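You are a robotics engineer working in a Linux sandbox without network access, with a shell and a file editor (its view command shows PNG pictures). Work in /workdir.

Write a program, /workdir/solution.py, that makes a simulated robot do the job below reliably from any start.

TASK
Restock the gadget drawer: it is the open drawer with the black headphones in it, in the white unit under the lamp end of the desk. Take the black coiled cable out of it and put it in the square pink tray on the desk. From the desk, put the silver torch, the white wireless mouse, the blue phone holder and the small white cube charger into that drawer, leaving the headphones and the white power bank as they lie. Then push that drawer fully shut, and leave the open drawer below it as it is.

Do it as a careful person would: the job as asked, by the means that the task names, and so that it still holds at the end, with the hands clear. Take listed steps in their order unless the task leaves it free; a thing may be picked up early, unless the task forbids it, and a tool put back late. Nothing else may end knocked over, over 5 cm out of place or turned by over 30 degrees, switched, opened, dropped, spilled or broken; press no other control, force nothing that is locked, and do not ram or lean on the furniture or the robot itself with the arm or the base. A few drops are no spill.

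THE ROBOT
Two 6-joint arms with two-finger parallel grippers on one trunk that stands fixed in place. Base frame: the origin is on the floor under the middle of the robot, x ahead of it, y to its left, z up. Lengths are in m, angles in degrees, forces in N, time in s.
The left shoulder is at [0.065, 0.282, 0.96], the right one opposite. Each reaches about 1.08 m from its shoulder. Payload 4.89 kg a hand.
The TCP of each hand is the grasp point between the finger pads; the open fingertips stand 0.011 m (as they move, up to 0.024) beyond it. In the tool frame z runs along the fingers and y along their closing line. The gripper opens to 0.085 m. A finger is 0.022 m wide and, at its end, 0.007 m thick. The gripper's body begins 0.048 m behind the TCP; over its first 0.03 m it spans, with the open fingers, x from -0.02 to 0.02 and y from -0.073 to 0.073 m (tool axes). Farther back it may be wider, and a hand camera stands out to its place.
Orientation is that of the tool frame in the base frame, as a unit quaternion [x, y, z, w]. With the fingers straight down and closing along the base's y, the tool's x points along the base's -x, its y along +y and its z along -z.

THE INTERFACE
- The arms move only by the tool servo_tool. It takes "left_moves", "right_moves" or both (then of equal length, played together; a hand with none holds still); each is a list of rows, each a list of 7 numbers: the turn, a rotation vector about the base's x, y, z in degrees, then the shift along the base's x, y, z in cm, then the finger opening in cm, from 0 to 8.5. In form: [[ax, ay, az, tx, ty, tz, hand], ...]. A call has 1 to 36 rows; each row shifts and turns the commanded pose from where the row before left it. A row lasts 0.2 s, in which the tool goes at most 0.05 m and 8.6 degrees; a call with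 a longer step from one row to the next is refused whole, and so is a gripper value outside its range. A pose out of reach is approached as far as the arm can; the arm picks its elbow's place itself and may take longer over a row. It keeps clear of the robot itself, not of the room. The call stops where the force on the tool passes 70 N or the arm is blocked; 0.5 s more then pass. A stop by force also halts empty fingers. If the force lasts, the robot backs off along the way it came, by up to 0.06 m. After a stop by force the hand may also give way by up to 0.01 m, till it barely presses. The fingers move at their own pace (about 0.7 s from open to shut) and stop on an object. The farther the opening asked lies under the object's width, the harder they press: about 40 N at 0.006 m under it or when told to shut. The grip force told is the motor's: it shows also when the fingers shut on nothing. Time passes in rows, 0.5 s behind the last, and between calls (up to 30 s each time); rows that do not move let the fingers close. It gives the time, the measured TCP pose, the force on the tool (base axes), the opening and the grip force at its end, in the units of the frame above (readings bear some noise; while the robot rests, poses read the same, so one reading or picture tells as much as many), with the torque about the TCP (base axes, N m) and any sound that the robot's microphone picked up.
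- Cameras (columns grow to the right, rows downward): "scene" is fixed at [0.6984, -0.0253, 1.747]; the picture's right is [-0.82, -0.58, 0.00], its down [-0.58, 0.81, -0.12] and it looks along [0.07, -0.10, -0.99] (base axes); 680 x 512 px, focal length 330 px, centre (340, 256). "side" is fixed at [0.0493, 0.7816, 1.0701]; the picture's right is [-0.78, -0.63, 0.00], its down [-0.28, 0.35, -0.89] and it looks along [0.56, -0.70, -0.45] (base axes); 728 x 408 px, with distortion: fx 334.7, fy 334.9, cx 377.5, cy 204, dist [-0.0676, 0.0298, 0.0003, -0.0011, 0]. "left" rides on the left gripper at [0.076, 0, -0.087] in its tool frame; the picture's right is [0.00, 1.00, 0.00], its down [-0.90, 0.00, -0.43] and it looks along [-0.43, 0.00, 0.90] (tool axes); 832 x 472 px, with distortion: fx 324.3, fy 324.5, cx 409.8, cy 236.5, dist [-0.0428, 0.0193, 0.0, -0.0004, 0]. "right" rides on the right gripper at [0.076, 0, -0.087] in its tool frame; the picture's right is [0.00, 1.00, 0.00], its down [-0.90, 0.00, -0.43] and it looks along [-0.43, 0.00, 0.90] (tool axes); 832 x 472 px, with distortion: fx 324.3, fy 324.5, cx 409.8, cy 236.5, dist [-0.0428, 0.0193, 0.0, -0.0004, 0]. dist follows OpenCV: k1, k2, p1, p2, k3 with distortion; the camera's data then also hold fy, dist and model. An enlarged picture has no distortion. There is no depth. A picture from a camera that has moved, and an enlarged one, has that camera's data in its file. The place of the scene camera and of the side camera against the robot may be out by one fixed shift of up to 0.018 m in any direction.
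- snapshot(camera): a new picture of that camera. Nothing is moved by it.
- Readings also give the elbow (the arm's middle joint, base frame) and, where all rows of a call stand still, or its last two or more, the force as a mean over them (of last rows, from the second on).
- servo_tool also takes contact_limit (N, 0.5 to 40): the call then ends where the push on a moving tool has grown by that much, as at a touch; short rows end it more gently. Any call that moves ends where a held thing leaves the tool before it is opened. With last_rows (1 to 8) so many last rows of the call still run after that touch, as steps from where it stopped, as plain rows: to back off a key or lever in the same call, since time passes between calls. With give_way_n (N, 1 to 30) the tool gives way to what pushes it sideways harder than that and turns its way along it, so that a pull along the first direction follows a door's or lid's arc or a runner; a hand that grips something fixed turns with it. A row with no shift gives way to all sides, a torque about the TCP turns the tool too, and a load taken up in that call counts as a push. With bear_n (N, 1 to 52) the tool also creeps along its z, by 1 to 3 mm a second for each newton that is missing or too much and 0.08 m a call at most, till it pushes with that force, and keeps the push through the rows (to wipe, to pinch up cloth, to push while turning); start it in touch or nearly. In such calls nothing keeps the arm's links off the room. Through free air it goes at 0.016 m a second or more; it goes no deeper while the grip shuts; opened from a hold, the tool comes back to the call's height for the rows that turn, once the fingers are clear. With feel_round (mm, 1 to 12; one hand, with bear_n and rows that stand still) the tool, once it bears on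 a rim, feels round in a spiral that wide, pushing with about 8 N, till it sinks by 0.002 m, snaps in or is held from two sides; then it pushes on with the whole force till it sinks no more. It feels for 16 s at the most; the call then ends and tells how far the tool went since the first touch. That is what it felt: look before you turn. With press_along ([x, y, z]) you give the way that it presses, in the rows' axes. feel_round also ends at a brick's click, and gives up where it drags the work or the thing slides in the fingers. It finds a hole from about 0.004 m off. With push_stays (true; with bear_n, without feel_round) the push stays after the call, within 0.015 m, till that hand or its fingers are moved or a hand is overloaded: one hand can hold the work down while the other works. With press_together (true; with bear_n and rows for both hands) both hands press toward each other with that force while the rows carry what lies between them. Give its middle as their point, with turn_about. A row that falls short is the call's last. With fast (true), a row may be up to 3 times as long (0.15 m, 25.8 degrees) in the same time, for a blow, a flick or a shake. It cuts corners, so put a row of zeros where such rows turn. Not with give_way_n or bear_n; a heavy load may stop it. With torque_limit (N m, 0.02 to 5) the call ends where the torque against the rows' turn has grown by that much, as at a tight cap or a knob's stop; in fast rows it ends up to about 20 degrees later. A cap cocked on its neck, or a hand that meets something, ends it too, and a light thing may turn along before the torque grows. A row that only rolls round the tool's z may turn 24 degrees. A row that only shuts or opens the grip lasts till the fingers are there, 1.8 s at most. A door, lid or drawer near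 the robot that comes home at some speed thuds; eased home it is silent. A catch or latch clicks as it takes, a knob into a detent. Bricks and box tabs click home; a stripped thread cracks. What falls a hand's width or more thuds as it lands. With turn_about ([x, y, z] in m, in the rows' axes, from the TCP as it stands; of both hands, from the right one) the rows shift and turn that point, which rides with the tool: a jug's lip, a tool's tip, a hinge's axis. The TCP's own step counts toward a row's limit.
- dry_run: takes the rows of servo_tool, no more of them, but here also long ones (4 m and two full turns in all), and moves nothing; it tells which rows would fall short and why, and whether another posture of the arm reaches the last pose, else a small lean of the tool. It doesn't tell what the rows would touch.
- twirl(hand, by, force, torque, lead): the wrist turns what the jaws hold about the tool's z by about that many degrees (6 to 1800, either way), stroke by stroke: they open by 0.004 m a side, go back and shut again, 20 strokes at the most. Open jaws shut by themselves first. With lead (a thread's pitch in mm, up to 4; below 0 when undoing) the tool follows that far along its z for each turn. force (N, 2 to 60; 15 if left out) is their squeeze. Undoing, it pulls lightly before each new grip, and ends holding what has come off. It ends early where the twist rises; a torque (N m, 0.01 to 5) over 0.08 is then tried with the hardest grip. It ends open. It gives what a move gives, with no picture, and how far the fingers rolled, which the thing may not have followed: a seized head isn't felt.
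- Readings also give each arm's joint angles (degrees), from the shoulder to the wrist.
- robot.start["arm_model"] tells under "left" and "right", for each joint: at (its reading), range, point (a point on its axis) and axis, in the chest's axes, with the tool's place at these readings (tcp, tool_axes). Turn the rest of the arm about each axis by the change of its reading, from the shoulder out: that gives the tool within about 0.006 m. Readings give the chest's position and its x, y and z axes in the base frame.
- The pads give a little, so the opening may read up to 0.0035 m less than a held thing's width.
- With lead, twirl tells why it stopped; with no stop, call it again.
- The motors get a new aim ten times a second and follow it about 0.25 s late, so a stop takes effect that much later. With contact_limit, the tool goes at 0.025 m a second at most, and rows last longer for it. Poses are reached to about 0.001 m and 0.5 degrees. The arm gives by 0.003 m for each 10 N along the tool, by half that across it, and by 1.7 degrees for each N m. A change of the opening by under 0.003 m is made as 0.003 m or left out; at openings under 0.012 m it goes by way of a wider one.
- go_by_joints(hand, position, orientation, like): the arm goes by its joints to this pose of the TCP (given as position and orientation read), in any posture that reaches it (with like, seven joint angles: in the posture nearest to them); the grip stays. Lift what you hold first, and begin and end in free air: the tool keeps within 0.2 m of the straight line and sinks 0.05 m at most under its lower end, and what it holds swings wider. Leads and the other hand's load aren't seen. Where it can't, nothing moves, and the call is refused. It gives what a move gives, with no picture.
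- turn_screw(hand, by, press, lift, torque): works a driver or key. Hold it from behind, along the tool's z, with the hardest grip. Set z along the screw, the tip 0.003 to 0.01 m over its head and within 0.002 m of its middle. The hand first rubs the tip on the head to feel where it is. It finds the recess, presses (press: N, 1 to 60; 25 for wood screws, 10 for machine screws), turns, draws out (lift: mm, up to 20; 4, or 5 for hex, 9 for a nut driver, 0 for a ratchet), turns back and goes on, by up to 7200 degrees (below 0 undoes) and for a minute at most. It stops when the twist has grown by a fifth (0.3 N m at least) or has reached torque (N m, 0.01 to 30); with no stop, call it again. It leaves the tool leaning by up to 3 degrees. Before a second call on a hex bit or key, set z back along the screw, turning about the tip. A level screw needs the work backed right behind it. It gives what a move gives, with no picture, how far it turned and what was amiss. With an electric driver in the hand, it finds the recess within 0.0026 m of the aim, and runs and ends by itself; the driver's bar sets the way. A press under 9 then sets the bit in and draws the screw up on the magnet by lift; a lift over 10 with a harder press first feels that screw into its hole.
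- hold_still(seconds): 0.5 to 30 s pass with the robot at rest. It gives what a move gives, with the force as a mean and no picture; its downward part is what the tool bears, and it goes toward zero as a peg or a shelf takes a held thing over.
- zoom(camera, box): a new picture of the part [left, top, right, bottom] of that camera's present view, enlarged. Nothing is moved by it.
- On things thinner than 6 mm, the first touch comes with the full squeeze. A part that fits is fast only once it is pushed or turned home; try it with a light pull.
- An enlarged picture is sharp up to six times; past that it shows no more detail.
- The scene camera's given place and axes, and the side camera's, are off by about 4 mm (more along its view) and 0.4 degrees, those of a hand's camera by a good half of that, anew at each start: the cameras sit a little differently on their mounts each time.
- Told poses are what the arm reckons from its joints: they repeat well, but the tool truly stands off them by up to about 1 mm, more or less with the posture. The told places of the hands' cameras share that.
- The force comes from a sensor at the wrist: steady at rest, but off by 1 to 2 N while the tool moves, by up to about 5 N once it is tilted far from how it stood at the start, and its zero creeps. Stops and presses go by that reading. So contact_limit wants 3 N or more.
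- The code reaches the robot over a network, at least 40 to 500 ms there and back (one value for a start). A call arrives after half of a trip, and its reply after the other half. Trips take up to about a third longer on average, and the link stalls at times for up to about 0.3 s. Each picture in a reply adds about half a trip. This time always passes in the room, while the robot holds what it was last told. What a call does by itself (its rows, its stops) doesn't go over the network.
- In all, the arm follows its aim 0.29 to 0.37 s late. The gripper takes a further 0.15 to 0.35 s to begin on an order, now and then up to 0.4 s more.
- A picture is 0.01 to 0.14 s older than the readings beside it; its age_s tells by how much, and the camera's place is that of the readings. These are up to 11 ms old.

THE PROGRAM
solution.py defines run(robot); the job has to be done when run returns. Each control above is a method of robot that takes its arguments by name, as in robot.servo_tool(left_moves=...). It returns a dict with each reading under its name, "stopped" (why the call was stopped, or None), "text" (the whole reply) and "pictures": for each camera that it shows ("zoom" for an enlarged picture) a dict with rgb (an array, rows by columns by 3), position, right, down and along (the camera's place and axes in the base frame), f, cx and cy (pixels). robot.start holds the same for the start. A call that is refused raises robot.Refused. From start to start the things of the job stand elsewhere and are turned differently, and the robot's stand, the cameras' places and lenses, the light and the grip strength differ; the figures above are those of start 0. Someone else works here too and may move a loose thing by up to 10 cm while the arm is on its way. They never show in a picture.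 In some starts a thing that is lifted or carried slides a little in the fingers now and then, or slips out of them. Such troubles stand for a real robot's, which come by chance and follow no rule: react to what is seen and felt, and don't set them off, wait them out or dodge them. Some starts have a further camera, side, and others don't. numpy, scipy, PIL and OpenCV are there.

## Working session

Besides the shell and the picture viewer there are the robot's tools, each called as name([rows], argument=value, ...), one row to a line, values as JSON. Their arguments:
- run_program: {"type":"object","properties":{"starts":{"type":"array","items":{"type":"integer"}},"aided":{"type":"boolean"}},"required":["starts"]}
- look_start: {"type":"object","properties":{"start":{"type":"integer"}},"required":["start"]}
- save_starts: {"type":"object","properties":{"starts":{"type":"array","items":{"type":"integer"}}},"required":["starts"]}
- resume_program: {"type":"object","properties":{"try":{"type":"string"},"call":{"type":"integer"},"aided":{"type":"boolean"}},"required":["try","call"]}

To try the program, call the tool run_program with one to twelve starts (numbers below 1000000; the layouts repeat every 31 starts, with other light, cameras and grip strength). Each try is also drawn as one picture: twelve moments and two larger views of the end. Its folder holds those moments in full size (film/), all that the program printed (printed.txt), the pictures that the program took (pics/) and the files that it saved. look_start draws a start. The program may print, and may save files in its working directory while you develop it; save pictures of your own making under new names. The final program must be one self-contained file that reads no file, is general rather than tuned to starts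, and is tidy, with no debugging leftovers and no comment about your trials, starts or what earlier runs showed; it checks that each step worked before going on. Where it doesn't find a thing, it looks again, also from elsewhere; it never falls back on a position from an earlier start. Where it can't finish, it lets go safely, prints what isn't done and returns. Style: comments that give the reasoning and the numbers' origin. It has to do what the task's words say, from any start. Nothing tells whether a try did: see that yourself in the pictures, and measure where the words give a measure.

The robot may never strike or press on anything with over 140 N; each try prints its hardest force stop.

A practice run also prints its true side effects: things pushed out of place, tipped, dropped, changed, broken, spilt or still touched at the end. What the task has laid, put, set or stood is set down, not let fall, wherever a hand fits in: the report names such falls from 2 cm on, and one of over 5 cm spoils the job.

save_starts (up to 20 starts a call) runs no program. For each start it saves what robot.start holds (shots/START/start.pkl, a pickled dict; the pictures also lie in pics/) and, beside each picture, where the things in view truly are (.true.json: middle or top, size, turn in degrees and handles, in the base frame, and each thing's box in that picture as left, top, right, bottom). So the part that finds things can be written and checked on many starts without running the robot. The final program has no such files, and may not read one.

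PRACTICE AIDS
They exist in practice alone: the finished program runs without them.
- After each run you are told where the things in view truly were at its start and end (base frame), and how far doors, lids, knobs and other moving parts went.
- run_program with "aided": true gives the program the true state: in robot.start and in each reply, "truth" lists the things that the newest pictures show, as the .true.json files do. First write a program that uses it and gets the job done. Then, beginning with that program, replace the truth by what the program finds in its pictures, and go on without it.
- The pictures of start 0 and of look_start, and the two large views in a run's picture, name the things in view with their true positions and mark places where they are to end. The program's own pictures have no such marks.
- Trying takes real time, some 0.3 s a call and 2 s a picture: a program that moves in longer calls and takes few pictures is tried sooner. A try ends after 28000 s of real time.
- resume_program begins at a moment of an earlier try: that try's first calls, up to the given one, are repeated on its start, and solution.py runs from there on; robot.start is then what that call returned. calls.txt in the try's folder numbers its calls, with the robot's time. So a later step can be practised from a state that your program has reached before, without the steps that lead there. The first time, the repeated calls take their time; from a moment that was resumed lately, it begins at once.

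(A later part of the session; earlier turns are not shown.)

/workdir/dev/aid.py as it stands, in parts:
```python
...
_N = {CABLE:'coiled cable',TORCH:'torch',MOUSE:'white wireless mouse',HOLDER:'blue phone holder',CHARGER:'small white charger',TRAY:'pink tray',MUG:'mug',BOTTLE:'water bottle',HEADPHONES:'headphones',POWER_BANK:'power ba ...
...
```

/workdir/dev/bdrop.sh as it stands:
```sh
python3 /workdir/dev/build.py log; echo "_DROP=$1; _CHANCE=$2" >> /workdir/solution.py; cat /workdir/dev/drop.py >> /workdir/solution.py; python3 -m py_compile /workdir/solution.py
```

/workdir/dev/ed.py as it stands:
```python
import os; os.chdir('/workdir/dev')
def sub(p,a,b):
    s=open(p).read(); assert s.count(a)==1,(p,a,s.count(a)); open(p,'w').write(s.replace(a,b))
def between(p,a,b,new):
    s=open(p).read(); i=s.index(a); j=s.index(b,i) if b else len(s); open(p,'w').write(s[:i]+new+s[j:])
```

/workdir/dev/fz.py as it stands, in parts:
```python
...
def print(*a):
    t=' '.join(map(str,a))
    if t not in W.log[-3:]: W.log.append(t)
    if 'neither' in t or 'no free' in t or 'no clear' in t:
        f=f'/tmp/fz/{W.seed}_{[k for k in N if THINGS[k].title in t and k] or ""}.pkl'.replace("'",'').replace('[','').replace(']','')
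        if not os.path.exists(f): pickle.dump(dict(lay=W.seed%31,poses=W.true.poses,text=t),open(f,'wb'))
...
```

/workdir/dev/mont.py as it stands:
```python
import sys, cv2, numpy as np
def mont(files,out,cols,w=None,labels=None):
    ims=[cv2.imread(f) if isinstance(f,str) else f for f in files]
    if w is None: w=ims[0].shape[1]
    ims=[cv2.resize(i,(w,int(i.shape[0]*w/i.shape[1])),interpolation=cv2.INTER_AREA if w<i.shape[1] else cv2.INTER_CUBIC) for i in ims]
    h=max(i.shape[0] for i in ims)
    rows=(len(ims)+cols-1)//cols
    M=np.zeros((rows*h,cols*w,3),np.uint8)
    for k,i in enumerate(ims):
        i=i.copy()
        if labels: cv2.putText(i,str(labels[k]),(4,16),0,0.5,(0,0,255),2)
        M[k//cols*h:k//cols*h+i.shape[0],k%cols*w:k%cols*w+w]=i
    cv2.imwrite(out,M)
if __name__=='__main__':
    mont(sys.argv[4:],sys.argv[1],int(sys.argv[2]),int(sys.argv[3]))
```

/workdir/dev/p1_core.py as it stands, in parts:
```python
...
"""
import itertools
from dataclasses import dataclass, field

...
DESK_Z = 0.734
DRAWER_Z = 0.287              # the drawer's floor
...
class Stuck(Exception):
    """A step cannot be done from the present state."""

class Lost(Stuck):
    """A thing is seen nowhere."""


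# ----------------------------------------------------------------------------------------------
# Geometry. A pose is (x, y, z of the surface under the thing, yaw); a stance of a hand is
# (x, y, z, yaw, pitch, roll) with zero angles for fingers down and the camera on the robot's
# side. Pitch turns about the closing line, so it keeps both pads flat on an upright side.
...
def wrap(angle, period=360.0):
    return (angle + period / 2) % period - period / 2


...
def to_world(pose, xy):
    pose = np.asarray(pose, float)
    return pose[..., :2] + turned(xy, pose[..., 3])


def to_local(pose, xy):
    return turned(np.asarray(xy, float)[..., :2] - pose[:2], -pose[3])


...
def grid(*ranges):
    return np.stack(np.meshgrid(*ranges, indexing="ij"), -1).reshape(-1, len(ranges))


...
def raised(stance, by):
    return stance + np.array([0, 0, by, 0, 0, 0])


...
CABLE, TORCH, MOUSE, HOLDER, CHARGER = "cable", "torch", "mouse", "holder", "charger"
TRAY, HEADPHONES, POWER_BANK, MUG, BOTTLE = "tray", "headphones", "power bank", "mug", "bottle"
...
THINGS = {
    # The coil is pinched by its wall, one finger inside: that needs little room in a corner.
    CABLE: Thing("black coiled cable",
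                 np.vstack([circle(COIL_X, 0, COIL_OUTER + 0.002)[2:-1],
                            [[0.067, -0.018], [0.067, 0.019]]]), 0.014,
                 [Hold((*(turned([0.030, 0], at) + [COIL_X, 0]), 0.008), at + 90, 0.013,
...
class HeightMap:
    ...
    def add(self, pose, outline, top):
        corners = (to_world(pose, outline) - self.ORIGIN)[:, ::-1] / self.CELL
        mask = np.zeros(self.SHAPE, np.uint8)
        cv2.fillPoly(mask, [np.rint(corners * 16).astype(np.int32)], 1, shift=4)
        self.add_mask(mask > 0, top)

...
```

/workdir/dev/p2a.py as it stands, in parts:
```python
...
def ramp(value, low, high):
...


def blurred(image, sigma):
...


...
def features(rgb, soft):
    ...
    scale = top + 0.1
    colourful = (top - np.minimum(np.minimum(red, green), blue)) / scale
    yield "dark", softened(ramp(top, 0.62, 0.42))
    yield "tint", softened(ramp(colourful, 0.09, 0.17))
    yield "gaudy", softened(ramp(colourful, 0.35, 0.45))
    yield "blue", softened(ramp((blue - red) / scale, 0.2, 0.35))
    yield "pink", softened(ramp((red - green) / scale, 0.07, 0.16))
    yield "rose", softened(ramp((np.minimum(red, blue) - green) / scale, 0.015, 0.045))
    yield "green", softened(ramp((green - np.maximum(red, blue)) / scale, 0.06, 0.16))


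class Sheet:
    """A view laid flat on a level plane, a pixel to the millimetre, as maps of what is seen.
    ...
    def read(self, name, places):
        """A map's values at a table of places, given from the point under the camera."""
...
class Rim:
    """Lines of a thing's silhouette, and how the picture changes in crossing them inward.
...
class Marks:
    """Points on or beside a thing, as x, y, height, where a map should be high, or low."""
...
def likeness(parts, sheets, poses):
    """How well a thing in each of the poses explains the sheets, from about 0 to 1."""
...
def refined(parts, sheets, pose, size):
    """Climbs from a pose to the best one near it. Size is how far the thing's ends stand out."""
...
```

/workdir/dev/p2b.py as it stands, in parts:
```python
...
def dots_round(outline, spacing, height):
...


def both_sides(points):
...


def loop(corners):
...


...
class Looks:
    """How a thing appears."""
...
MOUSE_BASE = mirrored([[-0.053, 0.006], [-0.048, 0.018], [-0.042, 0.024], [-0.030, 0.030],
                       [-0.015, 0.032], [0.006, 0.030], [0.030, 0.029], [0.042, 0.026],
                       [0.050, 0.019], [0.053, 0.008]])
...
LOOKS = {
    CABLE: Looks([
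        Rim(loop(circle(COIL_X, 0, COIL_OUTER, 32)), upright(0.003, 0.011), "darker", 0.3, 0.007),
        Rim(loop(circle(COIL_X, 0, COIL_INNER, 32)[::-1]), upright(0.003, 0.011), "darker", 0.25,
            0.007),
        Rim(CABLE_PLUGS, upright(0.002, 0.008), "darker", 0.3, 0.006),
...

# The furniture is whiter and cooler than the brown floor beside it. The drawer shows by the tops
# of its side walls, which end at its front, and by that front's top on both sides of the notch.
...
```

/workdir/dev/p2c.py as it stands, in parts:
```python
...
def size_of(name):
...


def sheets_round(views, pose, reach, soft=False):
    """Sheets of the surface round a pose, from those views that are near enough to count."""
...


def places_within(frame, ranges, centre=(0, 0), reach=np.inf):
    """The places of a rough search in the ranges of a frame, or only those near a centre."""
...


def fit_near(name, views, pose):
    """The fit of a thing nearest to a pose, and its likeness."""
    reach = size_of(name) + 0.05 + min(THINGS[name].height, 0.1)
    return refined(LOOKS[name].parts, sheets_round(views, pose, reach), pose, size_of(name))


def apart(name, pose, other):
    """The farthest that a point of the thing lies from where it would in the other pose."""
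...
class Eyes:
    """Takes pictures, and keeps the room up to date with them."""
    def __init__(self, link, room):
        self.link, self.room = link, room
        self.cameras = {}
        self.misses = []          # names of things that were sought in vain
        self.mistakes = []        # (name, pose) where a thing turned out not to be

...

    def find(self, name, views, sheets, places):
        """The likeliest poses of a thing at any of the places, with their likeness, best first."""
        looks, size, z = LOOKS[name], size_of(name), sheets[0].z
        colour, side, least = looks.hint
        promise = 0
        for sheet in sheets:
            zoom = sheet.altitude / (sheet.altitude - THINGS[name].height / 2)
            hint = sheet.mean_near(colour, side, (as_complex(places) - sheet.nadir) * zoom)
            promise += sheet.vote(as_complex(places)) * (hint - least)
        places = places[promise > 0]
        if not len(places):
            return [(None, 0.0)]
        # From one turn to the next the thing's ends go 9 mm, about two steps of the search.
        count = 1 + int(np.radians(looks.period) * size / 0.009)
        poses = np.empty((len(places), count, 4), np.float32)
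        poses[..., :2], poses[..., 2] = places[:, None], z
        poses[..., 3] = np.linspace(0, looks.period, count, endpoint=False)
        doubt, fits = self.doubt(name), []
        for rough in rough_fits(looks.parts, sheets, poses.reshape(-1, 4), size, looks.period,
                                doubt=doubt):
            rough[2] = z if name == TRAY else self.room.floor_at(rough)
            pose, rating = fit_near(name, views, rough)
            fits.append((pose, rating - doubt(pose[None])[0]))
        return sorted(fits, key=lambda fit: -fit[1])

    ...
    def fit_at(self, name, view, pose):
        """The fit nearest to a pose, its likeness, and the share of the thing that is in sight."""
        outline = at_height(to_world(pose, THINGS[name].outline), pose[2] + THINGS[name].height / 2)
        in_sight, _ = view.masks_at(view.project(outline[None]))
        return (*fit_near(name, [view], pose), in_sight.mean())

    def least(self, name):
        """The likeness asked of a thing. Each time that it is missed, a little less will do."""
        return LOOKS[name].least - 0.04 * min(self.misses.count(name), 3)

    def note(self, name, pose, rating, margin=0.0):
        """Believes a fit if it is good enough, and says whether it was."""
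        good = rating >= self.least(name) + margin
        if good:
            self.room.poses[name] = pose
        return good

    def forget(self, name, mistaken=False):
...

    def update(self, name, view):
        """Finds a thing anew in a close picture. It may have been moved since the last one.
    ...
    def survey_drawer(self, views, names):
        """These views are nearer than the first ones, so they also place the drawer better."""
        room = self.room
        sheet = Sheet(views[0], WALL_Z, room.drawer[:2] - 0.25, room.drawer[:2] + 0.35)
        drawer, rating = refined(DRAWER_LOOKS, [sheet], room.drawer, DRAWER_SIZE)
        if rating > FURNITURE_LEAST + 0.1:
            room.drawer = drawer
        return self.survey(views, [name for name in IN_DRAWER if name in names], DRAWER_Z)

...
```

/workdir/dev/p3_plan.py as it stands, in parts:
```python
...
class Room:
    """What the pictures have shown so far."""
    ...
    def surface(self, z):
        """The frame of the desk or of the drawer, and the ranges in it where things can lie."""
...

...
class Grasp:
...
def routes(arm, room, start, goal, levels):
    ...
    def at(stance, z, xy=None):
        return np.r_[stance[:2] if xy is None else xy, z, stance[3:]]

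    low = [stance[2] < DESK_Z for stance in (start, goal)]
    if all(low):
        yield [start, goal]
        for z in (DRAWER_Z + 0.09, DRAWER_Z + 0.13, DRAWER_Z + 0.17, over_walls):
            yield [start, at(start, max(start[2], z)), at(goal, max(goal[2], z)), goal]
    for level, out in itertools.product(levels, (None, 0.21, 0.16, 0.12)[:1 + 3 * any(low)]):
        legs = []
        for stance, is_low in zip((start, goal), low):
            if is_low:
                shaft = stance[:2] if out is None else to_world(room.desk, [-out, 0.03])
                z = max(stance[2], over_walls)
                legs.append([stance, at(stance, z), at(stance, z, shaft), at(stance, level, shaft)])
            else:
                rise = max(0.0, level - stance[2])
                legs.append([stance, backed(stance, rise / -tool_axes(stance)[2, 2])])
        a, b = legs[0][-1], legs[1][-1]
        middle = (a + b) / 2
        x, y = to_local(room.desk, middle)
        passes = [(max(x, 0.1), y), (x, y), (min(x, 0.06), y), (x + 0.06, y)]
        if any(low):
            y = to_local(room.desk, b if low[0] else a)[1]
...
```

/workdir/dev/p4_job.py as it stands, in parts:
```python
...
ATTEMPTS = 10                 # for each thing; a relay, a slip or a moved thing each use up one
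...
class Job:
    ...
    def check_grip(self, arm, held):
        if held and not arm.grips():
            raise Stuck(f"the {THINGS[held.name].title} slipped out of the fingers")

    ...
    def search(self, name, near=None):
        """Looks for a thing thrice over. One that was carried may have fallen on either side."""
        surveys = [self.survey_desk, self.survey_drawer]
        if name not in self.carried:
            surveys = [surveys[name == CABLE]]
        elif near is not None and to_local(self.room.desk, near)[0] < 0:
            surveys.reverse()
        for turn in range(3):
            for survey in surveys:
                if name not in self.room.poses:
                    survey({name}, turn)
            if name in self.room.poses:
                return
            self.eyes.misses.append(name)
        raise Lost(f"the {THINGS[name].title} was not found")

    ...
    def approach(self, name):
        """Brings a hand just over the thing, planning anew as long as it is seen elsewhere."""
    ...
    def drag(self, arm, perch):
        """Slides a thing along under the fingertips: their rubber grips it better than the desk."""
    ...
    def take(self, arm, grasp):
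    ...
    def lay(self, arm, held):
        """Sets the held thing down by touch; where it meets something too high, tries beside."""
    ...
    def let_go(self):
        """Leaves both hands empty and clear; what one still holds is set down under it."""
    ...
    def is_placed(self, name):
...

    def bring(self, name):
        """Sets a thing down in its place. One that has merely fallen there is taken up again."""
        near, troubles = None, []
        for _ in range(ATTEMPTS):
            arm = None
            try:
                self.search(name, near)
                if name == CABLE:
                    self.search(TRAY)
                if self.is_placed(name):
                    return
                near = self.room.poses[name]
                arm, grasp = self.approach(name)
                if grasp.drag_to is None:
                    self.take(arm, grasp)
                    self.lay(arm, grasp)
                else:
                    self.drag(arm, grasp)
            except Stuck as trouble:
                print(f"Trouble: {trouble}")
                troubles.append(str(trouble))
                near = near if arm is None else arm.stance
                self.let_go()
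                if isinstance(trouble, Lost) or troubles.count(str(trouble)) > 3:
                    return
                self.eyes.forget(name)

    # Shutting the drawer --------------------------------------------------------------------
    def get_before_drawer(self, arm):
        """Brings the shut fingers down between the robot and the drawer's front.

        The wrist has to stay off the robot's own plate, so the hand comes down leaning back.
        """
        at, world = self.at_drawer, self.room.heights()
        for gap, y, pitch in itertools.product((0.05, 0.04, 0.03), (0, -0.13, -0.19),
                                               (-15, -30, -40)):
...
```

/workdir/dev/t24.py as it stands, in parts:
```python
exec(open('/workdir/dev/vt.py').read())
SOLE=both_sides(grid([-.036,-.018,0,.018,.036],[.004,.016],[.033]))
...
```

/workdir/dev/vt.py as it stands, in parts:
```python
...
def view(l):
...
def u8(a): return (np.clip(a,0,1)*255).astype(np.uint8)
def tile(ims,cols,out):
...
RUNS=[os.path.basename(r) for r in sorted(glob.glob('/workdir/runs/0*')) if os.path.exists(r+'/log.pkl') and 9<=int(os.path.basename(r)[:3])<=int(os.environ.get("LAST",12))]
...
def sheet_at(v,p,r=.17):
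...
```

View /workdir/v/a.png

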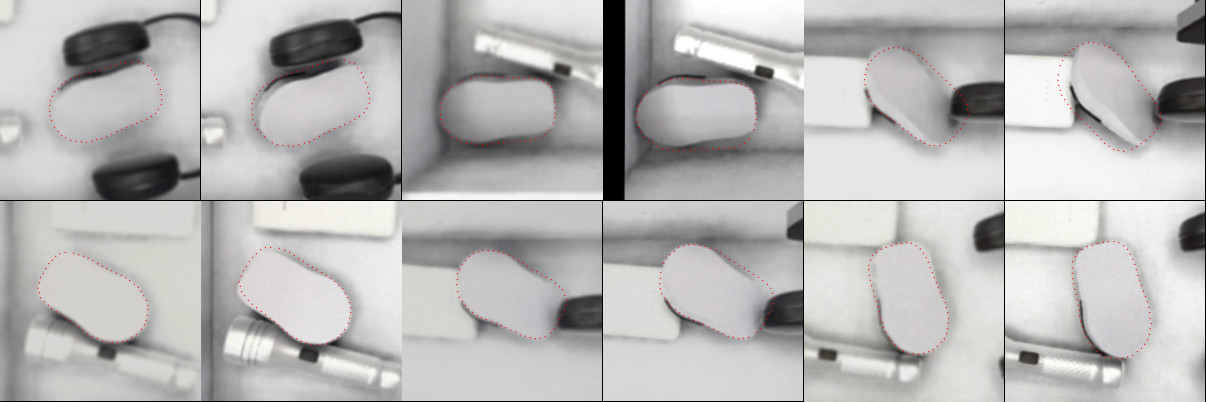

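```bash
cd /workdir; export OMP_NUM_THREADS=1; cat > /tmp/e1.py <<'EOF'
import sys; sys.path.insert(0,'/workdir/dev')
from ed import *
# 1. give up only with the thing located; slips do not count as a repeated trouble
sub('p1_core.py','''class Lost(Stuck):
    """A thing is seen nowhere."""
''','''class Lost(Stuck):
    """A thing is seen nowhere."""


class Slipped(Stuck):
    """A thing has left the fingers."""
''')
sub('p4_job.py','raise Stuck(f"the {THINGS[held.name].title} slipped out','raise Slipped(f"the {THINGS[held.name].title} slipped out')
between('p4_job.py','    def bring(self, name):','    # Shutting the drawer','''    def bring(self, name):
        """Sets a thing down in its place. One that has merely fallen there is taken up again.

        It is sought before it is given up, too, so that nothing gets laid on top of it.
        """
        near, troubles = None, collections.Counter()
        for attempt in itertools.count():
            arm = None
            try:
                self.search(name, near)
                if name == CABLE:
                    self.search(TRAY)
                hopeless = attempt >= ATTEMPTS or max(troubles.values(), default=0) > 3
                if self.is_placed(name) or hopeless:
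                    return
                near = self.room.poses[name]
                arm, grasp = self.approach(name)
                if grasp.drag_to is None:
                    self.take(arm, grasp)
                    self.lay(arm, grasp)
                else:
                    self.drag(arm, grasp)
            except Stuck as trouble:
                print(f"Trouble: {trouble}")
                near = near if arm is None else arm.stance
                self.let_go()
                if isinstance(trouble, Lost) or attempt >= ATTEMPTS:
                    return
                if isinstance(trouble, Slipped):
                    self.eyes.fallen.add(name)
                else:
                    troubles[str(trouble)] += 1
                self.eyes.forget(name)

''')
sub('p1_core.py','import itertools\n','import collections\nimport itertools\n')
# 2. a last-resort leg
sub('p3_plan.py','''    for level, out in itertools.product(levels, (None, 0.21, 0.16, 0.12)[:1 + 3 * any(low)]):
        legs = []
        for stance, is_low in zip((start, goal), low):
            if is_low:
                shaft = stance[:2] if out is None else to_world(room.desk, [-out, 0.03])
                z = max(stance[2], over_walls)
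                legs.append([stance, at(stance, z), at(stance, z, shaft), at(stance, level, shaft)])
''','''    # (how far out from the desk, share of the rise that is straight up). A slanting rise is for
    # a hand so near the robot that its wrist would meet the plate on the way up.
    shafts = [(None, 1)] + [(0.21, 1), (0.16, 1), (0.12, 1), (0.21, 0.3)] * any(low)
    for level, (out, straight) in itertools.product(levels, shafts):
        legs = []
        for stance, is_low in zip((start, goal), low):
            if is_low:
                shaft = stance[:2] if out is None else to_world(room.desk, [-out, 0.03])
                z = max(stance[2], over_walls)
                legs.append([stance, raised(stance, straight * (z - stance[2])),
                             at(stance, z, shaft), at(stance, level, shaft)])
''')
# 3. the mouse on its back
sub('p2b.py','''# The furniture is whiter and cooler''','''# A mouse that falls far lands on its back, and rocks to one side. Its sole is plain, and only the
# edge of it shows: 26 mm high on the low side, 40 mm on the other.
MOUSE_SOLE = both_sides(grid([-0.036, -0.018, 0, 0.018, 0.036], [0.004, 0.016], [0.033]))
UPTURNED_LOOKS = {
    MOUSE: Looks([
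        Rim(loop(MOUSE_BASE), [(0.001, 0.026), (0.001, 0.040)], "edge", 1.2, 0.007),
        Marks(dots_round(MOUSE_BASE, 0.007, 0.033), "busy", 0.4),
        Marks(MOUSE_SOLE, "busy", -0.5),
        Marks(MOUSE_SOLE, "dark", -1.0),
        Marks(MOUSE_SOLE[::2], "tint", -0.6)],
        ("busy", 0.08, 0.05), 0.4),
}

# The furniture is whiter and cooler''')
sub('p2c.py','''def fit_near(name, views, pose):
    """The fit of a thing nearest to a pose, and its likeness."""
    reach = size_of(name) + 0.05 + min(THINGS[name].height, 0.1)
    return refined(LOOKS[name].parts, sheets_round(views, pose, reach), pose, size_of(name))


''','')
sub('p2c.py','''        self.misses = []          # names of things that were sought in vain
''','''        self.looks = dict(LOOKS)
        self.fallen = set()       # names of things that have slipped out of the fingers
        self.misses = []          # names of things that were sought in vain
''')
sub('p2c.py','''    def find(self, name, views, sheets, places):
        """The likeliest poses of a thing at any of the places, with their likeness, best first."""
        looks, size, z = LOOKS[name], size_of(name), sheets[0].z
''','''    def fit_near(self, name, views, pose):
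        """The fit of a thing nearest to a pose, and its likeness."""
        sheets = sheets_round(views, pose, size_of(name) + 0.05 + min(THINGS[name].height, 0.1))
        return refined(self.looks[name].parts, sheets, pose, size_of(name))

    def find(self, name, views, sheets, places):
        """The likeliest poses of a thing at any of the places, with their likeness, best first."""
        looks, size, z = self.looks[name], size_of(name), sheets[0].z
''')
s=open('p2c.py').read()
s=s.replace('= fit_near(','= self.fit_near(').replace('(*fit_near(','(*self.fit_near(').replace('LOOKS[name].least','self.looks[name].least')
open('p2c.py','w').write(s)
sub('p2c.py','''    def note(self, name, pose, rating, margin=0.0):''','''    def missed(self, name):
        """Notes a search in vain. If the thing has fallen, it is sought the other way up next."""
        self.misses.append(name)
        if name in self.fallen and name in UPTURNED_LOOKS:
            self.looks[name] = (LOOKS if self.is_upturned(name) else UPTURNED_LOOKS)[name]

    def is_upturned(self, name):
        return self.looks[name] is not LOOKS[name]

    def note(self, name, pose, rating, margin=0.0):''')
sub('p4_job.py','self.eyes.misses.append(name)','self.eyes.missed(name)')
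# 4. the others are sought again after a fall
sub('p2c.py','''        """These views are nearer than the first ones, so they also place the drawer better."""
        room = self.room
''','''        """These views are nearer than the first ones, so they also place the drawer better.

        The things that are to stay are always sought, as something may have fallen against them.
        """
        room, names = self.room, {*names, HEADPHONES, POWER_BANK}
''')
EOF
python3 /tmp/e1.py; grep -n "fit_near\|looks\[" dev/p2c.py; sed -n 100,175p dev/fz.py; cat dev/build.py; cat dev/bdrop.sh
```

```text
114:    def fit_near(self, name, views, pose):
117:        return refined(self.looks[name].parts, sheets, pose, size_of(name))
121:        looks, size, z = self.looks[name], size_of(name), sheets[0].z
140:            pose, rating = self.fit_near(name, views, rough)
154:        return (*self.fit_near(name, [view], pose), in_sight.mean())
158:        return self.looks[name].least - 0.04 * min(self.misses.count(name), 3)
164:            self.looks[name] = (LOOKS if self.is_upturned(name) else UPTURNED_LOOKS)[name]
167:        return self.looks[name] is not LOOKS[name]
218:        fit, rating = self.fit_near(name, [view], pose)
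249:            if rating < self.looks[name].least + SURE:
269:                poses = [pose for pose, rating in fits if rating > LEAD * self.looks[name].least]
                if contact_limit and to_local(s.true.drawer,st)[0]>shut-.025: s.shut=True; stopped='touch'; break
            elif not bumped and not any('slip' in l for l in s.log[-1:]):
                pts=st[:3]+hand_balls(ask)[:,:3]@tool_axes(st).T
                hit=low[world.cells(pts)]>pts[:,2]+.001
                if hit.any():
                    if contact_limit: s.cmd[n]=old; stopped='touch'; break
                    s.log.append(f'BUMP {n} {st.round(3)} open {ask:.3f} at {pts[hit][0].round(3)} top {low[world.cells(pts)][hit][0]:.3f} balls {np.flatnonzero(hit)}'); bumped=True
        for m in s.arms:
            if m==n:
                R,p=s.cmd[m]; R=Rotation.from_rotvec(s.rng.normal(0,.15,3),degrees=True)*R; p=p+s.rng.normal(0,.0003,3)
                s.state[m+'_position']=p.tolist(); s.state[m+'_orientation']=R.as_quat().tolist(); s.cmd[m]=(R,p)
            s.state[m+'_gripper_width']=s.width[m]; s.state[m+'_gripper_force']=30. if s.held[m] else 0.
        return dict(s.state,stopped=stopped,text=text)
def noisy(p): return p+np.r_[W.rng.normal(0,.0008,2),0,W.rng.normal(0,.5)]
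def look(self,arm):
    name=sys._getframe(1).f_locals.get('name')
    if name in W.true.poses and W.true.poses[name][2]>.7 and not W.true.is_home(name) and W.rng.random()<W.move:
        W.scatter(name,.09,float(os.environ.get("TURN",25)),least=.03,edge=float(os.environ.get("EDGE",.012))); W.log.append(f'moved {name} {W.true.poses[name].round(3)}')
    return FakeView(arm)
def seen(name,views,near,r):
    p=W.true.poses.get(name)
    return p is not None and any(v.sees(p) for v in views) and np.linalg.norm(p[:3]-near[:3])<r
def fit_near(name,views,pose): return (noisy(W.true.poses[name]),.8) if seen(name,views,pose,.015) else (pose,.1)
def ff(self,views): self.room.drawer,self.room.desk=noisy(W.true.drawer)*[1,1,1,.3],W.true.desk+np.r_[W.rng.normal(0,.002,2),0,0]; self.room.desk[3]=self.room.drawer[3]; return True
def survey(self,views,names,z):
    frame,xr,yr=self.room.surface(z)
    leads=[]
    for n in names:
        p=W.true.poses.get(n)
        if p is not None and abs(p[2]-frame[2])<.01 and any(v.sees(p) for v in views):
            x,y=to_local(frame,p)
            if xr[0]<x<xr[1] and yr[0]<y<yr[1]:
                if n in BYSTANDERS or W.rng.random()<.8: self.note(n,noisy(p),.8)
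                else: leads.append((n,noisy(p)))
    return leads
Eyes.look=look; Eyes.find_furniture=ff; Eyes.survey=survey; Eyes.drawer_gap=lambda s,v:0. if W.shut else .05
Eyes.find_near=lambda s,name,v,pose:(noisy(W.true.poses[name]),.8) if seen(name,[v],pose,.13) else (None,0.)
Eyes.fit_at=lambda s,name,v,pose:(*fit_near(name,[v],pose),float(v.sees(pose)))
Eyes.update_held=lambda s,h,st,v:s.refresh(v)
Eyes.mark_clutter=lambda s,v:setattr(s.room,'clutter',W.true.clutter)
Eyes.survey_drawer=lambda s,views,names:s.survey(views,[n for n in IN_DRAWER if n in names],DRAWER_Z)
_sd=Job.shut_drawer
def sd(self): W.pushing=True; _sd(self)
Job.shut_drawer=sd
def print(*a):
    t=' '.join(map(str,a))
    if t not in W.log[-3:]: W.log.append(t)
    if 'neither' in t or 'no free' in t or 'no clear' in t:
        f=f'/tmp/fz/{W.seed}_{[k for k in N if THINGS[k].title in t and k] or ""}.pkl'.replace("'",'').replace('[','').replace(']','')
        if not os.path.exists(f): pickle.dump(dict(lay=W.seed%31,poses=W.true.poses,text=t),open(f,'wb'))
import os; os.makedirs('/tmp/fz',exist_ok=True)
def plain(l): return l[:4] in ('slip','move','The ') or 'slipped' in l or 'not close' in l
if __name__=='__main__':
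    a,b,slip,move=int(sys.argv[1]),int(sys.argv[2]),float(sys.argv[3]),float(sys.argv[4]); good=0
    for seed in range(a,b):
        w=World(seed,slip,move); p0={k:v.copy() for k,v in w.true.poses.items()}; t=time.process_time()
        try: run(w)
        except Exception: w.log.append('CRASH '+traceback.format_exc())
        ok=w.shut and all(w.true.is_home(n) for n in (CABLE,)+GADGETS); good+=ok
        odd=[l for l in w.log if not plain(l)]
        if not ok or odd or b-a==1 or w.log[-1][:3]!='The':
            builtins.print(seed,'OK' if ok else 'FAIL',w.n,'calls %.0fs'%(time.process_time()-t)); [builtins.print('     ',l[:1500 if 'CRASH' in l else 190]) for k,l in enumerate(w.log) if b-a==1 or not plain(l) or not all(map(plain,w.log[k+1:k+3])) and l[:4] in('slip','move')]
            builtins.print('      left:',{n:(w.true.poses[n]-np.r_[w.true.desk[:2],0,0]).round(3).tolist() for n in (CABLE,)+GADGETS if n in w.true.poses and not w.true.is_home(n)},'desk',w.true.desk[:2],flush=True)
    builtins.print('good',good,'of',b-a,'cpu',round(time.process_time()))
import sys
mode=sys.argv[1]
s=''.join(open(f'/workdir/dev/{p}.py').read() for p in ('p1_core','p2a','p2b','p2c','p3_plan','p4_job'))
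if mode!='final': s+=f'\n_AID={mode=="aid"}\n'+open('/workdir/dev/aid.py').read()
compile(s,'solution.py','exec')
open(sys.argv[2] if sys.argv[2:] else '/workdir/solution.py','w').write(s)
print(mode,len(s.split('\n')),'lines')
python3 /workdir/dev/build.py log; echo "_DROP=$1; _CHANCE=$2" >> /workdir/solution.py; cat /workdir/dev/drop.py >> /workdir/solution.py; python3 -m py_compile /workdir/solution.py
```

```bash
cd /workdir; export OMP_NUM_THREADS=1; sed -i 's/^Eyes.fit_at=lambda/Eyes.fit_near=lambda s,*a:fit_near(*a)\nEyes.fit_at=lambda/' dev/fz.py; cat dev/ds.py | head -50; nproc; cat > dev/t25.py <<'EOF'
exec(open('/workdir/dev/vt.py').read())
kind=sys.argv[1]
for r in [r for r in RUNS if r[:3] in sys.argv[2:] or r in sys.argv[2:]]:
    L=ds.looks(r); groups=[]
    for k,l in enumerate(L):
        if l['kind']==kind:
            if k and L[k-1]['kind']==kind and len(groups[-1])<(2 if kind=='survey_drawer' else 6): groups[-1].append(l)
            else: groups.append([l])
    for g in groups[:4]:
        l=g[-1]; room=Room(); room.drawer,room.desk=l['drawer'],l['desk']; room.poses={k:v for k,v in l['poses'].items() if k!=MOUSE}
        nxt=L[[m['n'] for m in L].index(l['n'])+1]; room.poses.update({k:v for k,v in nxt['poses'].items() if k!=MOUSE})
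        e=Eyes(None,room); e.looks[MOUSE]=UPTURNED_LOOKS[MOUSE]; views=[view(m) for m in g]
        z=DRAWER_Z if kind=='survey_drawer' else DESK_Z
        frame,*ranges=room.surface(z); places=places_within(frame,ranges); t0=time.process_time()
        sheets=[Sheet(v,z,places.min(0)-.08,places.max(0)+.14,soft=True) for v in views]
        fits=e.find(MOUSE,views,sheets,places); t=l['truth'].get(_N[MOUSE]); 
        for m in g: t=m['truth'].get(_N[MOUSE],t)
        here=t and abs(t['centre'][2]-z)<.1
        d=lambda p:np.linalg.norm(p[:2]-t['centre'][:2]) if here else 9
        tp=[(round(float(x),2),round(d(p)*1e3),round(wrap(p[3]-t['yaw'],180))) for p,x in fits if d(p)<.03][:1]; fp=[(round(float(x),2),to_local(frame,p).round(2)) for p,x in fits if d(p)>=.03][:1]
        print(r,l['n'],'tilt',t['tilt'] if here else '-','TP',tp,'FP',fp,'%.1fs'%(time.process_time()-t0),flush=True)
EOF
LAST=28 python3 dev/t25.py survey_drawer 028 027_start114
```

```text
"""dataset access: looks of a run, with picture files"""
import pickle, glob, os, re, numpy as np, json, cv2
def looks(run):
    run=run if run.startswith('/') else '/workdir/runs/'+run
    L=pickle.load(open(run+'/log.pkl','rb'))
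    F=[f for f in sorted(glob.glob(run+'/pics/*.png'),key=lambda f:int(os.path.basename(f).split('_')[0])) if not os.path.basename(f).startswith('000')]
    assert len(F)>=len(L),(run,len(F),len(L))
    for l,f in zip(L,F):
        l['file']=f; l['kind']=l['chain'][1] if l['chain'][0]=='views_from' else l['chain'][0]; l['run']=os.path.basename(run)
    return L
def picture(f):
    c=json.load(open(f.replace('.png','.json')))
    c['rgb']=cv2.imread(f)[...,::-1].copy()
    return c
if __name__=='__main__':
    import sys; from mont import mont
    out,cols,w,kinds=sys.argv[1],int(sys.argv[2]),int(sys.argv[3]),sys.argv[4].split(',')
    L=[l for r in sys.argv[5:] for l in looks(r) if l['kind'] in kinds or f"{l['kind']}:{l['name']}" in kinds or str(l['n']) in kinds]
    mont([l['file'] for l in L],out,cols,w,[f"{l['run'][4:]} {l['n']} {l['kind']} {l['name'] or ''}" for l in L])
1
027_start114 34 tilt - TP [] FP [(0.41, array([ 0.24, -0.08]))] 0.6s
027_start114 129 tilt 163 TP [(0.49, 4, -3)] FP [(0.38, array([0.11, 0.01]))] 0.6s
027_start114 157 tilt 163 TP [(0.55, 5, 4)] FP [(0.53, array([0.16, 0.11]))] 0.6s
027_start114 185 tilt 163 TP [(0.32, 4, 5)] FP [(0.43, array([ 0.23, -0.08]))] 0.6s
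028_start0 34 tilt - TP [] FP [(0.42, array([ 0.23, -0.07]))] 0.6s
028_start0 139 tilt 163 TP [(0.63, 4, 4)] FP [(0.54, array([ 0.11, -0.01]))] 0.6s
028_start0 170 tilt 163 TP [(0.69, 5, 2)] FP [(0.54, array([ 0.11, -0.01]))] 0.6s
028_start0 198 tilt 163 TP [(0.45, 2, -3)] FP [(0.55, array([ 0.12, -0.02]))] 0.7s
028_start1 34 tilt - TP [] FP [(0.41, array([0.3 , 0.11]))] 0.7s
028_start11 34 tilt - TP [] FP [(0.52, array([ 0.13, -0.01]))] 0.6s
028_start2 34 tilt - TP [] FP [(0.39, array([ 0.23, -0.08]))] 0.6s
028_start2 91 tilt - TP [] FP [(0.46, array([ 0.23, -0.08]))] 0.6s
028_start2 97 tilt - TP [] FP [(0.43, array([0.12, 0.07]))] 0.7s
028_start2 103 tilt - TP [] FP [(0.4, array([ 0.11, -0.01]))] 0.7s
028_start3 37 tilt - TP [] FP [(0.41, array([ 0.11, -0.01]))] 0.6s
028_start3 113 tilt 144 TP [] FP [(0.44, array([0.11, 0.01]))] 0.8s
028_start3 144 tilt 144 TP [] FP [(0.41, array([ 0.34, -0.11]))] 0.7s
028_start3 172 tilt 144 TP [(0.38, 12, 27)] FP [(0.4, array([0.08, 0.02]))] 0.7s
028_start4 34 tilt - TP [] FP [(0.4, array([ 0.11, -0.01]))] 0.7s
028_start4 90 tilt - TP [] FP [(0.4, array([ 0.11, -0.01]))] 0.7s
028_start4 146 tilt 163 TP [(0.78, 7, 6)] FP [] 0.7s
028_start4 174 tilt 163 TP [(0.83, 6, 1)] FP [] 0.7s
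028_start5 34 tilt - TP [] FP [(0.42, array([0.07, 0.01]))] 0.7s
028_start5 90 tilt - TP [] FP [(0.38, array([0.31, 0.11]))] 0.7s
028_start5 125 tilt 157 TP [(0.61, 5, 3)] FP [(0.55, array([0.11, 0.1 ]))] 0.7s
028_start5 153 tilt 157 TP [(0.59, 5, 17)] FP [(0.6, array([0.11, 0.1 ]))] 0.7s
028_start6 40 tilt - TP [] FP [(0.38, array([ 0.11, -0.01]))] 0.7s
028_start6 121 tilt 163 TP [(0.66, 6, -2)] FP [(0.46, array([0.13, 0.  ]))] 0.8s
028_start6 149 tilt 163 TP [(0.61, 6, 1)] FP [(0.44, array([ 0.34, -0.11]))] 0.7s
028_start6 177 tilt 163 TP [(0.67, 6, 2)] FP [(0.49, array([ 0.12, -0.01]))] 0.6s
028_start8 34 tilt - TP [] FP [(0.38, array([ 0.23, -0.08]))] 0.7s
028_start8 148 tilt 0 TP [] FP [(0.42, array([0.15, 0.01]))] 0.7s
028_start8 154 tilt 0 TP [(0.54, 8, 6)] FP [(0.43, array([ 0.14, -0.01]))] 0.7s
028_start8 160 tilt 0 TP [] FP [(0.46, array([ 0.15, -0.01]))] 0.7s
028_start9 37 tilt - TP [] FP [(0.41, array([ 0.24, -0.08]))] 0.7s
028_start9 94 tilt - TP [] FP [(0.4, array([0.06, 0.01]))] 0.7s
028_start9 159 tilt 126 TP [] FP [(0.46, array([0.11, 0.1 ]))] 0.7s
028_start9 190 tilt 126 TP [] FP [(0.55, array([0.08, 0.11]))] 0.7s
```

```bash
cd /workdir; export OMP_NUM_THREADS=1; cat > dev/t26.py <<'EOF'
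exec(open('/workdir/dev/vt.py').read())
ims=[]
for r in [r for r in RUNS if r[:3]=='028' or r=='027_start114']:
    k=0
    for l in ds.looks(r):
        t=l['truth'].get(_N[MOUSE])
        if l['kind']!='survey_drawer' or not t or t['tilt']<120 or k>0 or l['stance'][2]<.7: continue
        k+=1; p=np.r_[to_world(l['drawer'],[.19,0]),DRAWER_Z,0]; sh=sheet_at(view(l),p,.17)
        x=blurred((sh.rgb[...,0]+sh.rgb[...,2])/2-sh.rgb[...,1],2)/blurred(sh.rgb.mean(2)+.1,2)
        ims+=[u8(sh.rgb*.75),u8(.4+x*30)]
tile(ims,4,'/workdir/v/a.png')
EOF
LAST=28 python3 dev/t26.py
```

```text
(no output)
```

View /workdir/v/a.png

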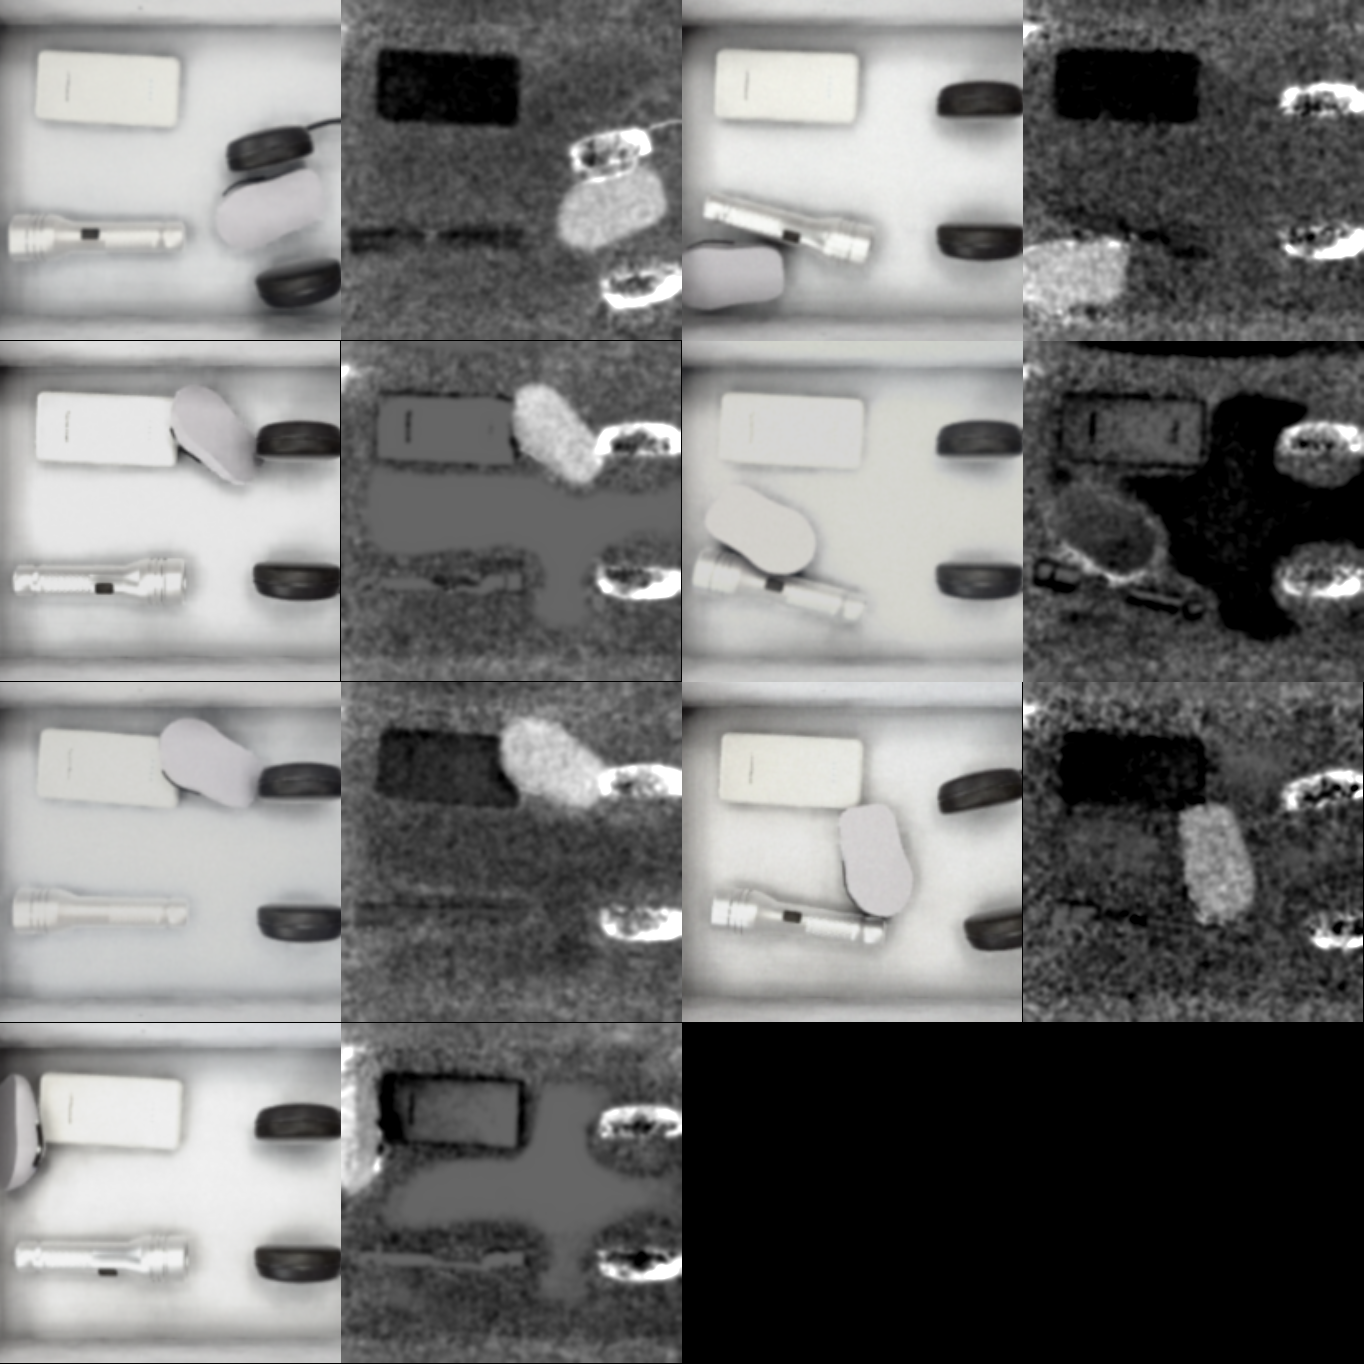

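```bash
cd /workdir; export OMP_NUM_THREADS=1; cat > /tmp/e2.py <<'EOF'
import sys; sys.path.insert(0,'/workdir/dev')
from ed import *
sub('p2a.py','''    yield "green", softened''','''    yield "lilac", ramp(blurred(((red + blue) / 2 - green) / scale, 2), 0.002, 0.009)
    yield "green", softened''')
between('p2b.py','# A mouse that falls far','# The furniture is whiter','''# A mouse that falls far lands on its back and rocks to one side, where the edge of its sole is
# 26 mm high against 40 mm on the other. The sole is plain, and faintly lilac.
MOUSE_SOLE = both_sides(grid([-0.036, -0.018, 0, 0.018, 0.036], [0.004, 0.016], [0.033]))
UPTURNED_LOOKS = {
    MOUSE: Looks([
        Rim(loop(MOUSE_BASE), [(0.001, 0.026), (0.001, 0.040)], "edge", 1.0, 0.007),
        Marks(dots_round(MOUSE_BASE * 0.85, 0.01, 0.033), "lilac", 0.6),
        Marks(dots_round(MOUSE_BASE * 1.3, 0.01, 0.033), "lilac", -0.3),
        Marks(MOUSE_SOLE, "busy", -0.3),
        Marks(MOUSE_SOLE, "dark", -1.0),
        Marks(MOUSE_SOLE[::2], "tint", -0.6)],
        ("busy", 0.08, 0.05), 0.38),
}

''')
EOF
python3 /tmp/e2.py; LAST=28 python3 dev/t25.py survey_drawer 028 027_start114;  LAST=28 python3 dev/t25.py survey_desk 027
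```

```text
027_start114 34 tilt - TP [] FP [(0.21, array([ 0.24, -0.08]))] 0.6s
027_start114 129 tilt 163 TP [(0.71, 3, -3)] FP [] 0.6s
027_start114 157 tilt 163 TP [(0.74, 4, 2)] FP [] 0.6s
027_start114 185 tilt 163 TP [(0.59, 2, -6)] FP [] 0.6s
028_start0 34 tilt - TP [] FP [(0.21, array([ 0.23, -0.07]))] 0.6s
028_start0 139 tilt 163 TP [(0.78, 4, 4)] FP [] 0.6s
028_start0 170 tilt 163 TP [(0.83, 4, 0)] FP [] 0.6s
028_start0 198 tilt 163 TP [(0.63, 5, 2)] FP [] 0.7s
028_start1 34 tilt - TP [] FP [(0.18, array([ 0.32, -0.11]))] 0.6s
028_start11 34 tilt - TP [] FP [(0.24, array([ 0.14, -0.01]))] 0.6s
028_start2 34 tilt - TP [] FP [(0.12, array([ 0.36, -0.1 ]))] 0.6s
028_start2 91 tilt - TP [] FP [(0.17, array([ 0.31, -0.11]))] 0.6s
028_start2 97 tilt - TP [] FP [(0.16, array([ 0.12, -0.01]))] 0.6s
028_start2 103 tilt - TP [] FP [(0.19, array([0.11, 0.07]))] 0.7s
028_start3 37 tilt - TP [] FP [(0.23, array([ 0.11, -0.01]))] 0.6s
028_start3 113 tilt 144 TP [(0.47, 9, 12)] FP [] 0.6s
028_start3 144 tilt 144 TP [(0.54, 12, 14)] FP [] 0.6s
028_start3 172 tilt 144 TP [(0.54, 5, 13)] FP [] 0.6s
028_start4 34 tilt - TP [] FP [(0.22, array([ 0.11, -0.01]))] 0.6s
028_start4 90 tilt - TP [] FP [(0.25, array([0.05, 0.08]))] 0.6s
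028_start4 146 tilt 163 TP [(0.88, 3, -4)] FP [] 0.6s
028_start4 174 tilt 163 TP [(0.88, 6, 1)] FP [] 0.6s
028_start5 34 tilt - TP [] FP [(0.16, array([0.05, 0.  ]))] 0.6s
028_start5 90 tilt - TP [] FP [(0.18, array([0.16, 0.04]))] 0.6s
028_start5 125 tilt 157 TP [(0.81, 5, 3)] FP [] 0.6s
028_start5 153 tilt 157 TP [(0.78, 2, 20)] FP [] 0.6s
028_start6 40 tilt - TP [] FP [(0.21, array([ 0.34, -0.1 ]))] 0.6s
028_start6 121 tilt 163 TP [(0.78, 2, 1)] FP [] 0.6s
028_start6 149 tilt 163 TP [(0.79, 5, 2)] FP [] 0.6s
028_start6 177 tilt 163 TP [(0.87, 6, 3)] FP [] 0.6s
028_start8 34 tilt - TP [] FP [(0.18, array([0.06, 0.09]))] 0.6s
028_start8 148 tilt 0 TP [(0.59, 2, -2)] FP [] 0.6s
028_start8 154 tilt 0 TP [(0.57, 1, -3)] FP [] 0.6s
028_start8 160 tilt 0 TP [(0.56, 4, -11)] FP [] 0.5s
028_start9 37 tilt - TP [] FP [(0.22, array([ 0.23, -0.08]))] 0.6s
028_start9 94 tilt - TP [] FP [(0.19, array([ 0.23, -0.08]))] 0.6s
028_start9 159 tilt 126 TP [] FP [(0.23, array([0.13, 0.01]))] 0.6s
028_start9 190 tilt 126 TP [(0.28, 12, 2)] FP [(0.24, array([0.11, 0.11]))] 0.6s
027_start105 26 tilt 0 TP [] FP [(0.22, array([0.31, 0.06]))] 4.3s
027_start106 26 tilt 0 TP [(0.16, 8, 5)] FP [(0.37, array([ 0.21, -0.07]))] 3.7s
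027_start107 26 tilt 0 TP [] FP [(0.16, array([0.29, 0.06]))] 3.1s
027_start108 26 tilt 0 TP [] FP [(0.21, array([0.25, 0.03]))] 2.8s
027_start109 26 tilt 0 TP [] FP [(0.36, array([0.09, 0.05]))] 2.5s
027_start109 122 tilt 0 TP [] FP [(0.3, array([ 0.23, -0.09]))] 2.6s
027_start110 26 tilt 0 TP [] FP [(0.2, array([0.29, 0.05]))] 2.9s
027_start110 87 tilt 0 TP [] FP [(0.24, array([0.22, 0.  ]))] 4.0s
027_start111 26 tilt 0 TP [] FP [(0.21, array([0.21, 0.02]))] 4.1s
027_start112 26 tilt 0 TP [] FP [(0.21, array([0.09, 0.08]))] 4.0s
027_start113 26 tilt 0 TP [] FP [(0.45, array([0.08, 0.08]))] 3.6s
027_start113 104 tilt 0 TP [] FP [(0.45, array([0.09, 0.07]))] 3.4s
027_start114 26 tilt 0 TP [] FP [(0.24, array([0.21, 0.02]))] 4.0s
027_start114 149 tilt - TP [] FP [(0.27, array([0.21, 0.01]))] 4.1s
027_start114 177 tilt - TP [] FP [(0.3, array([0.22, 0.  ]))] 3.6s
027_start114 208 tilt - TP [] FP [(0.33, array([ 0.19, -0.05]))] 4.7s
027_start115 26 tilt 0 TP [] FP [(0.43, array([0.09, 0.07]))] 3.8s
027_start116 26 tilt 0 TP [] FP [(0.23, array([ 0.1, -0. ]))] 3.7s
```

```bash
cd /workdir; export OMP_NUM_THREADS=1; cat > dev/t27.py <<'EOF'
exec(open('/workdir/dev/vt.py').read())
ims=[]
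for r,xy in (('027_start113',(.08,.08)),('027_start115',(.09,.07)),('027_start106',(.21,-.07)),('027_start109',(.09,.05))):
    l=[l for l in ds.looks(r) if l['kind']=='survey_desk'][0]
    p=np.r_[to_world(l['desk'],xy),DESK_Z,0]; sh=sheet_at(view(l),p,.12)
    ims+=[u8(sh.rgb*.75)]
tile(ims,4,'/workdir/v/a.png')
EOF
LAST=28 python3 dev/t27.py
```

```text
(no output)
```

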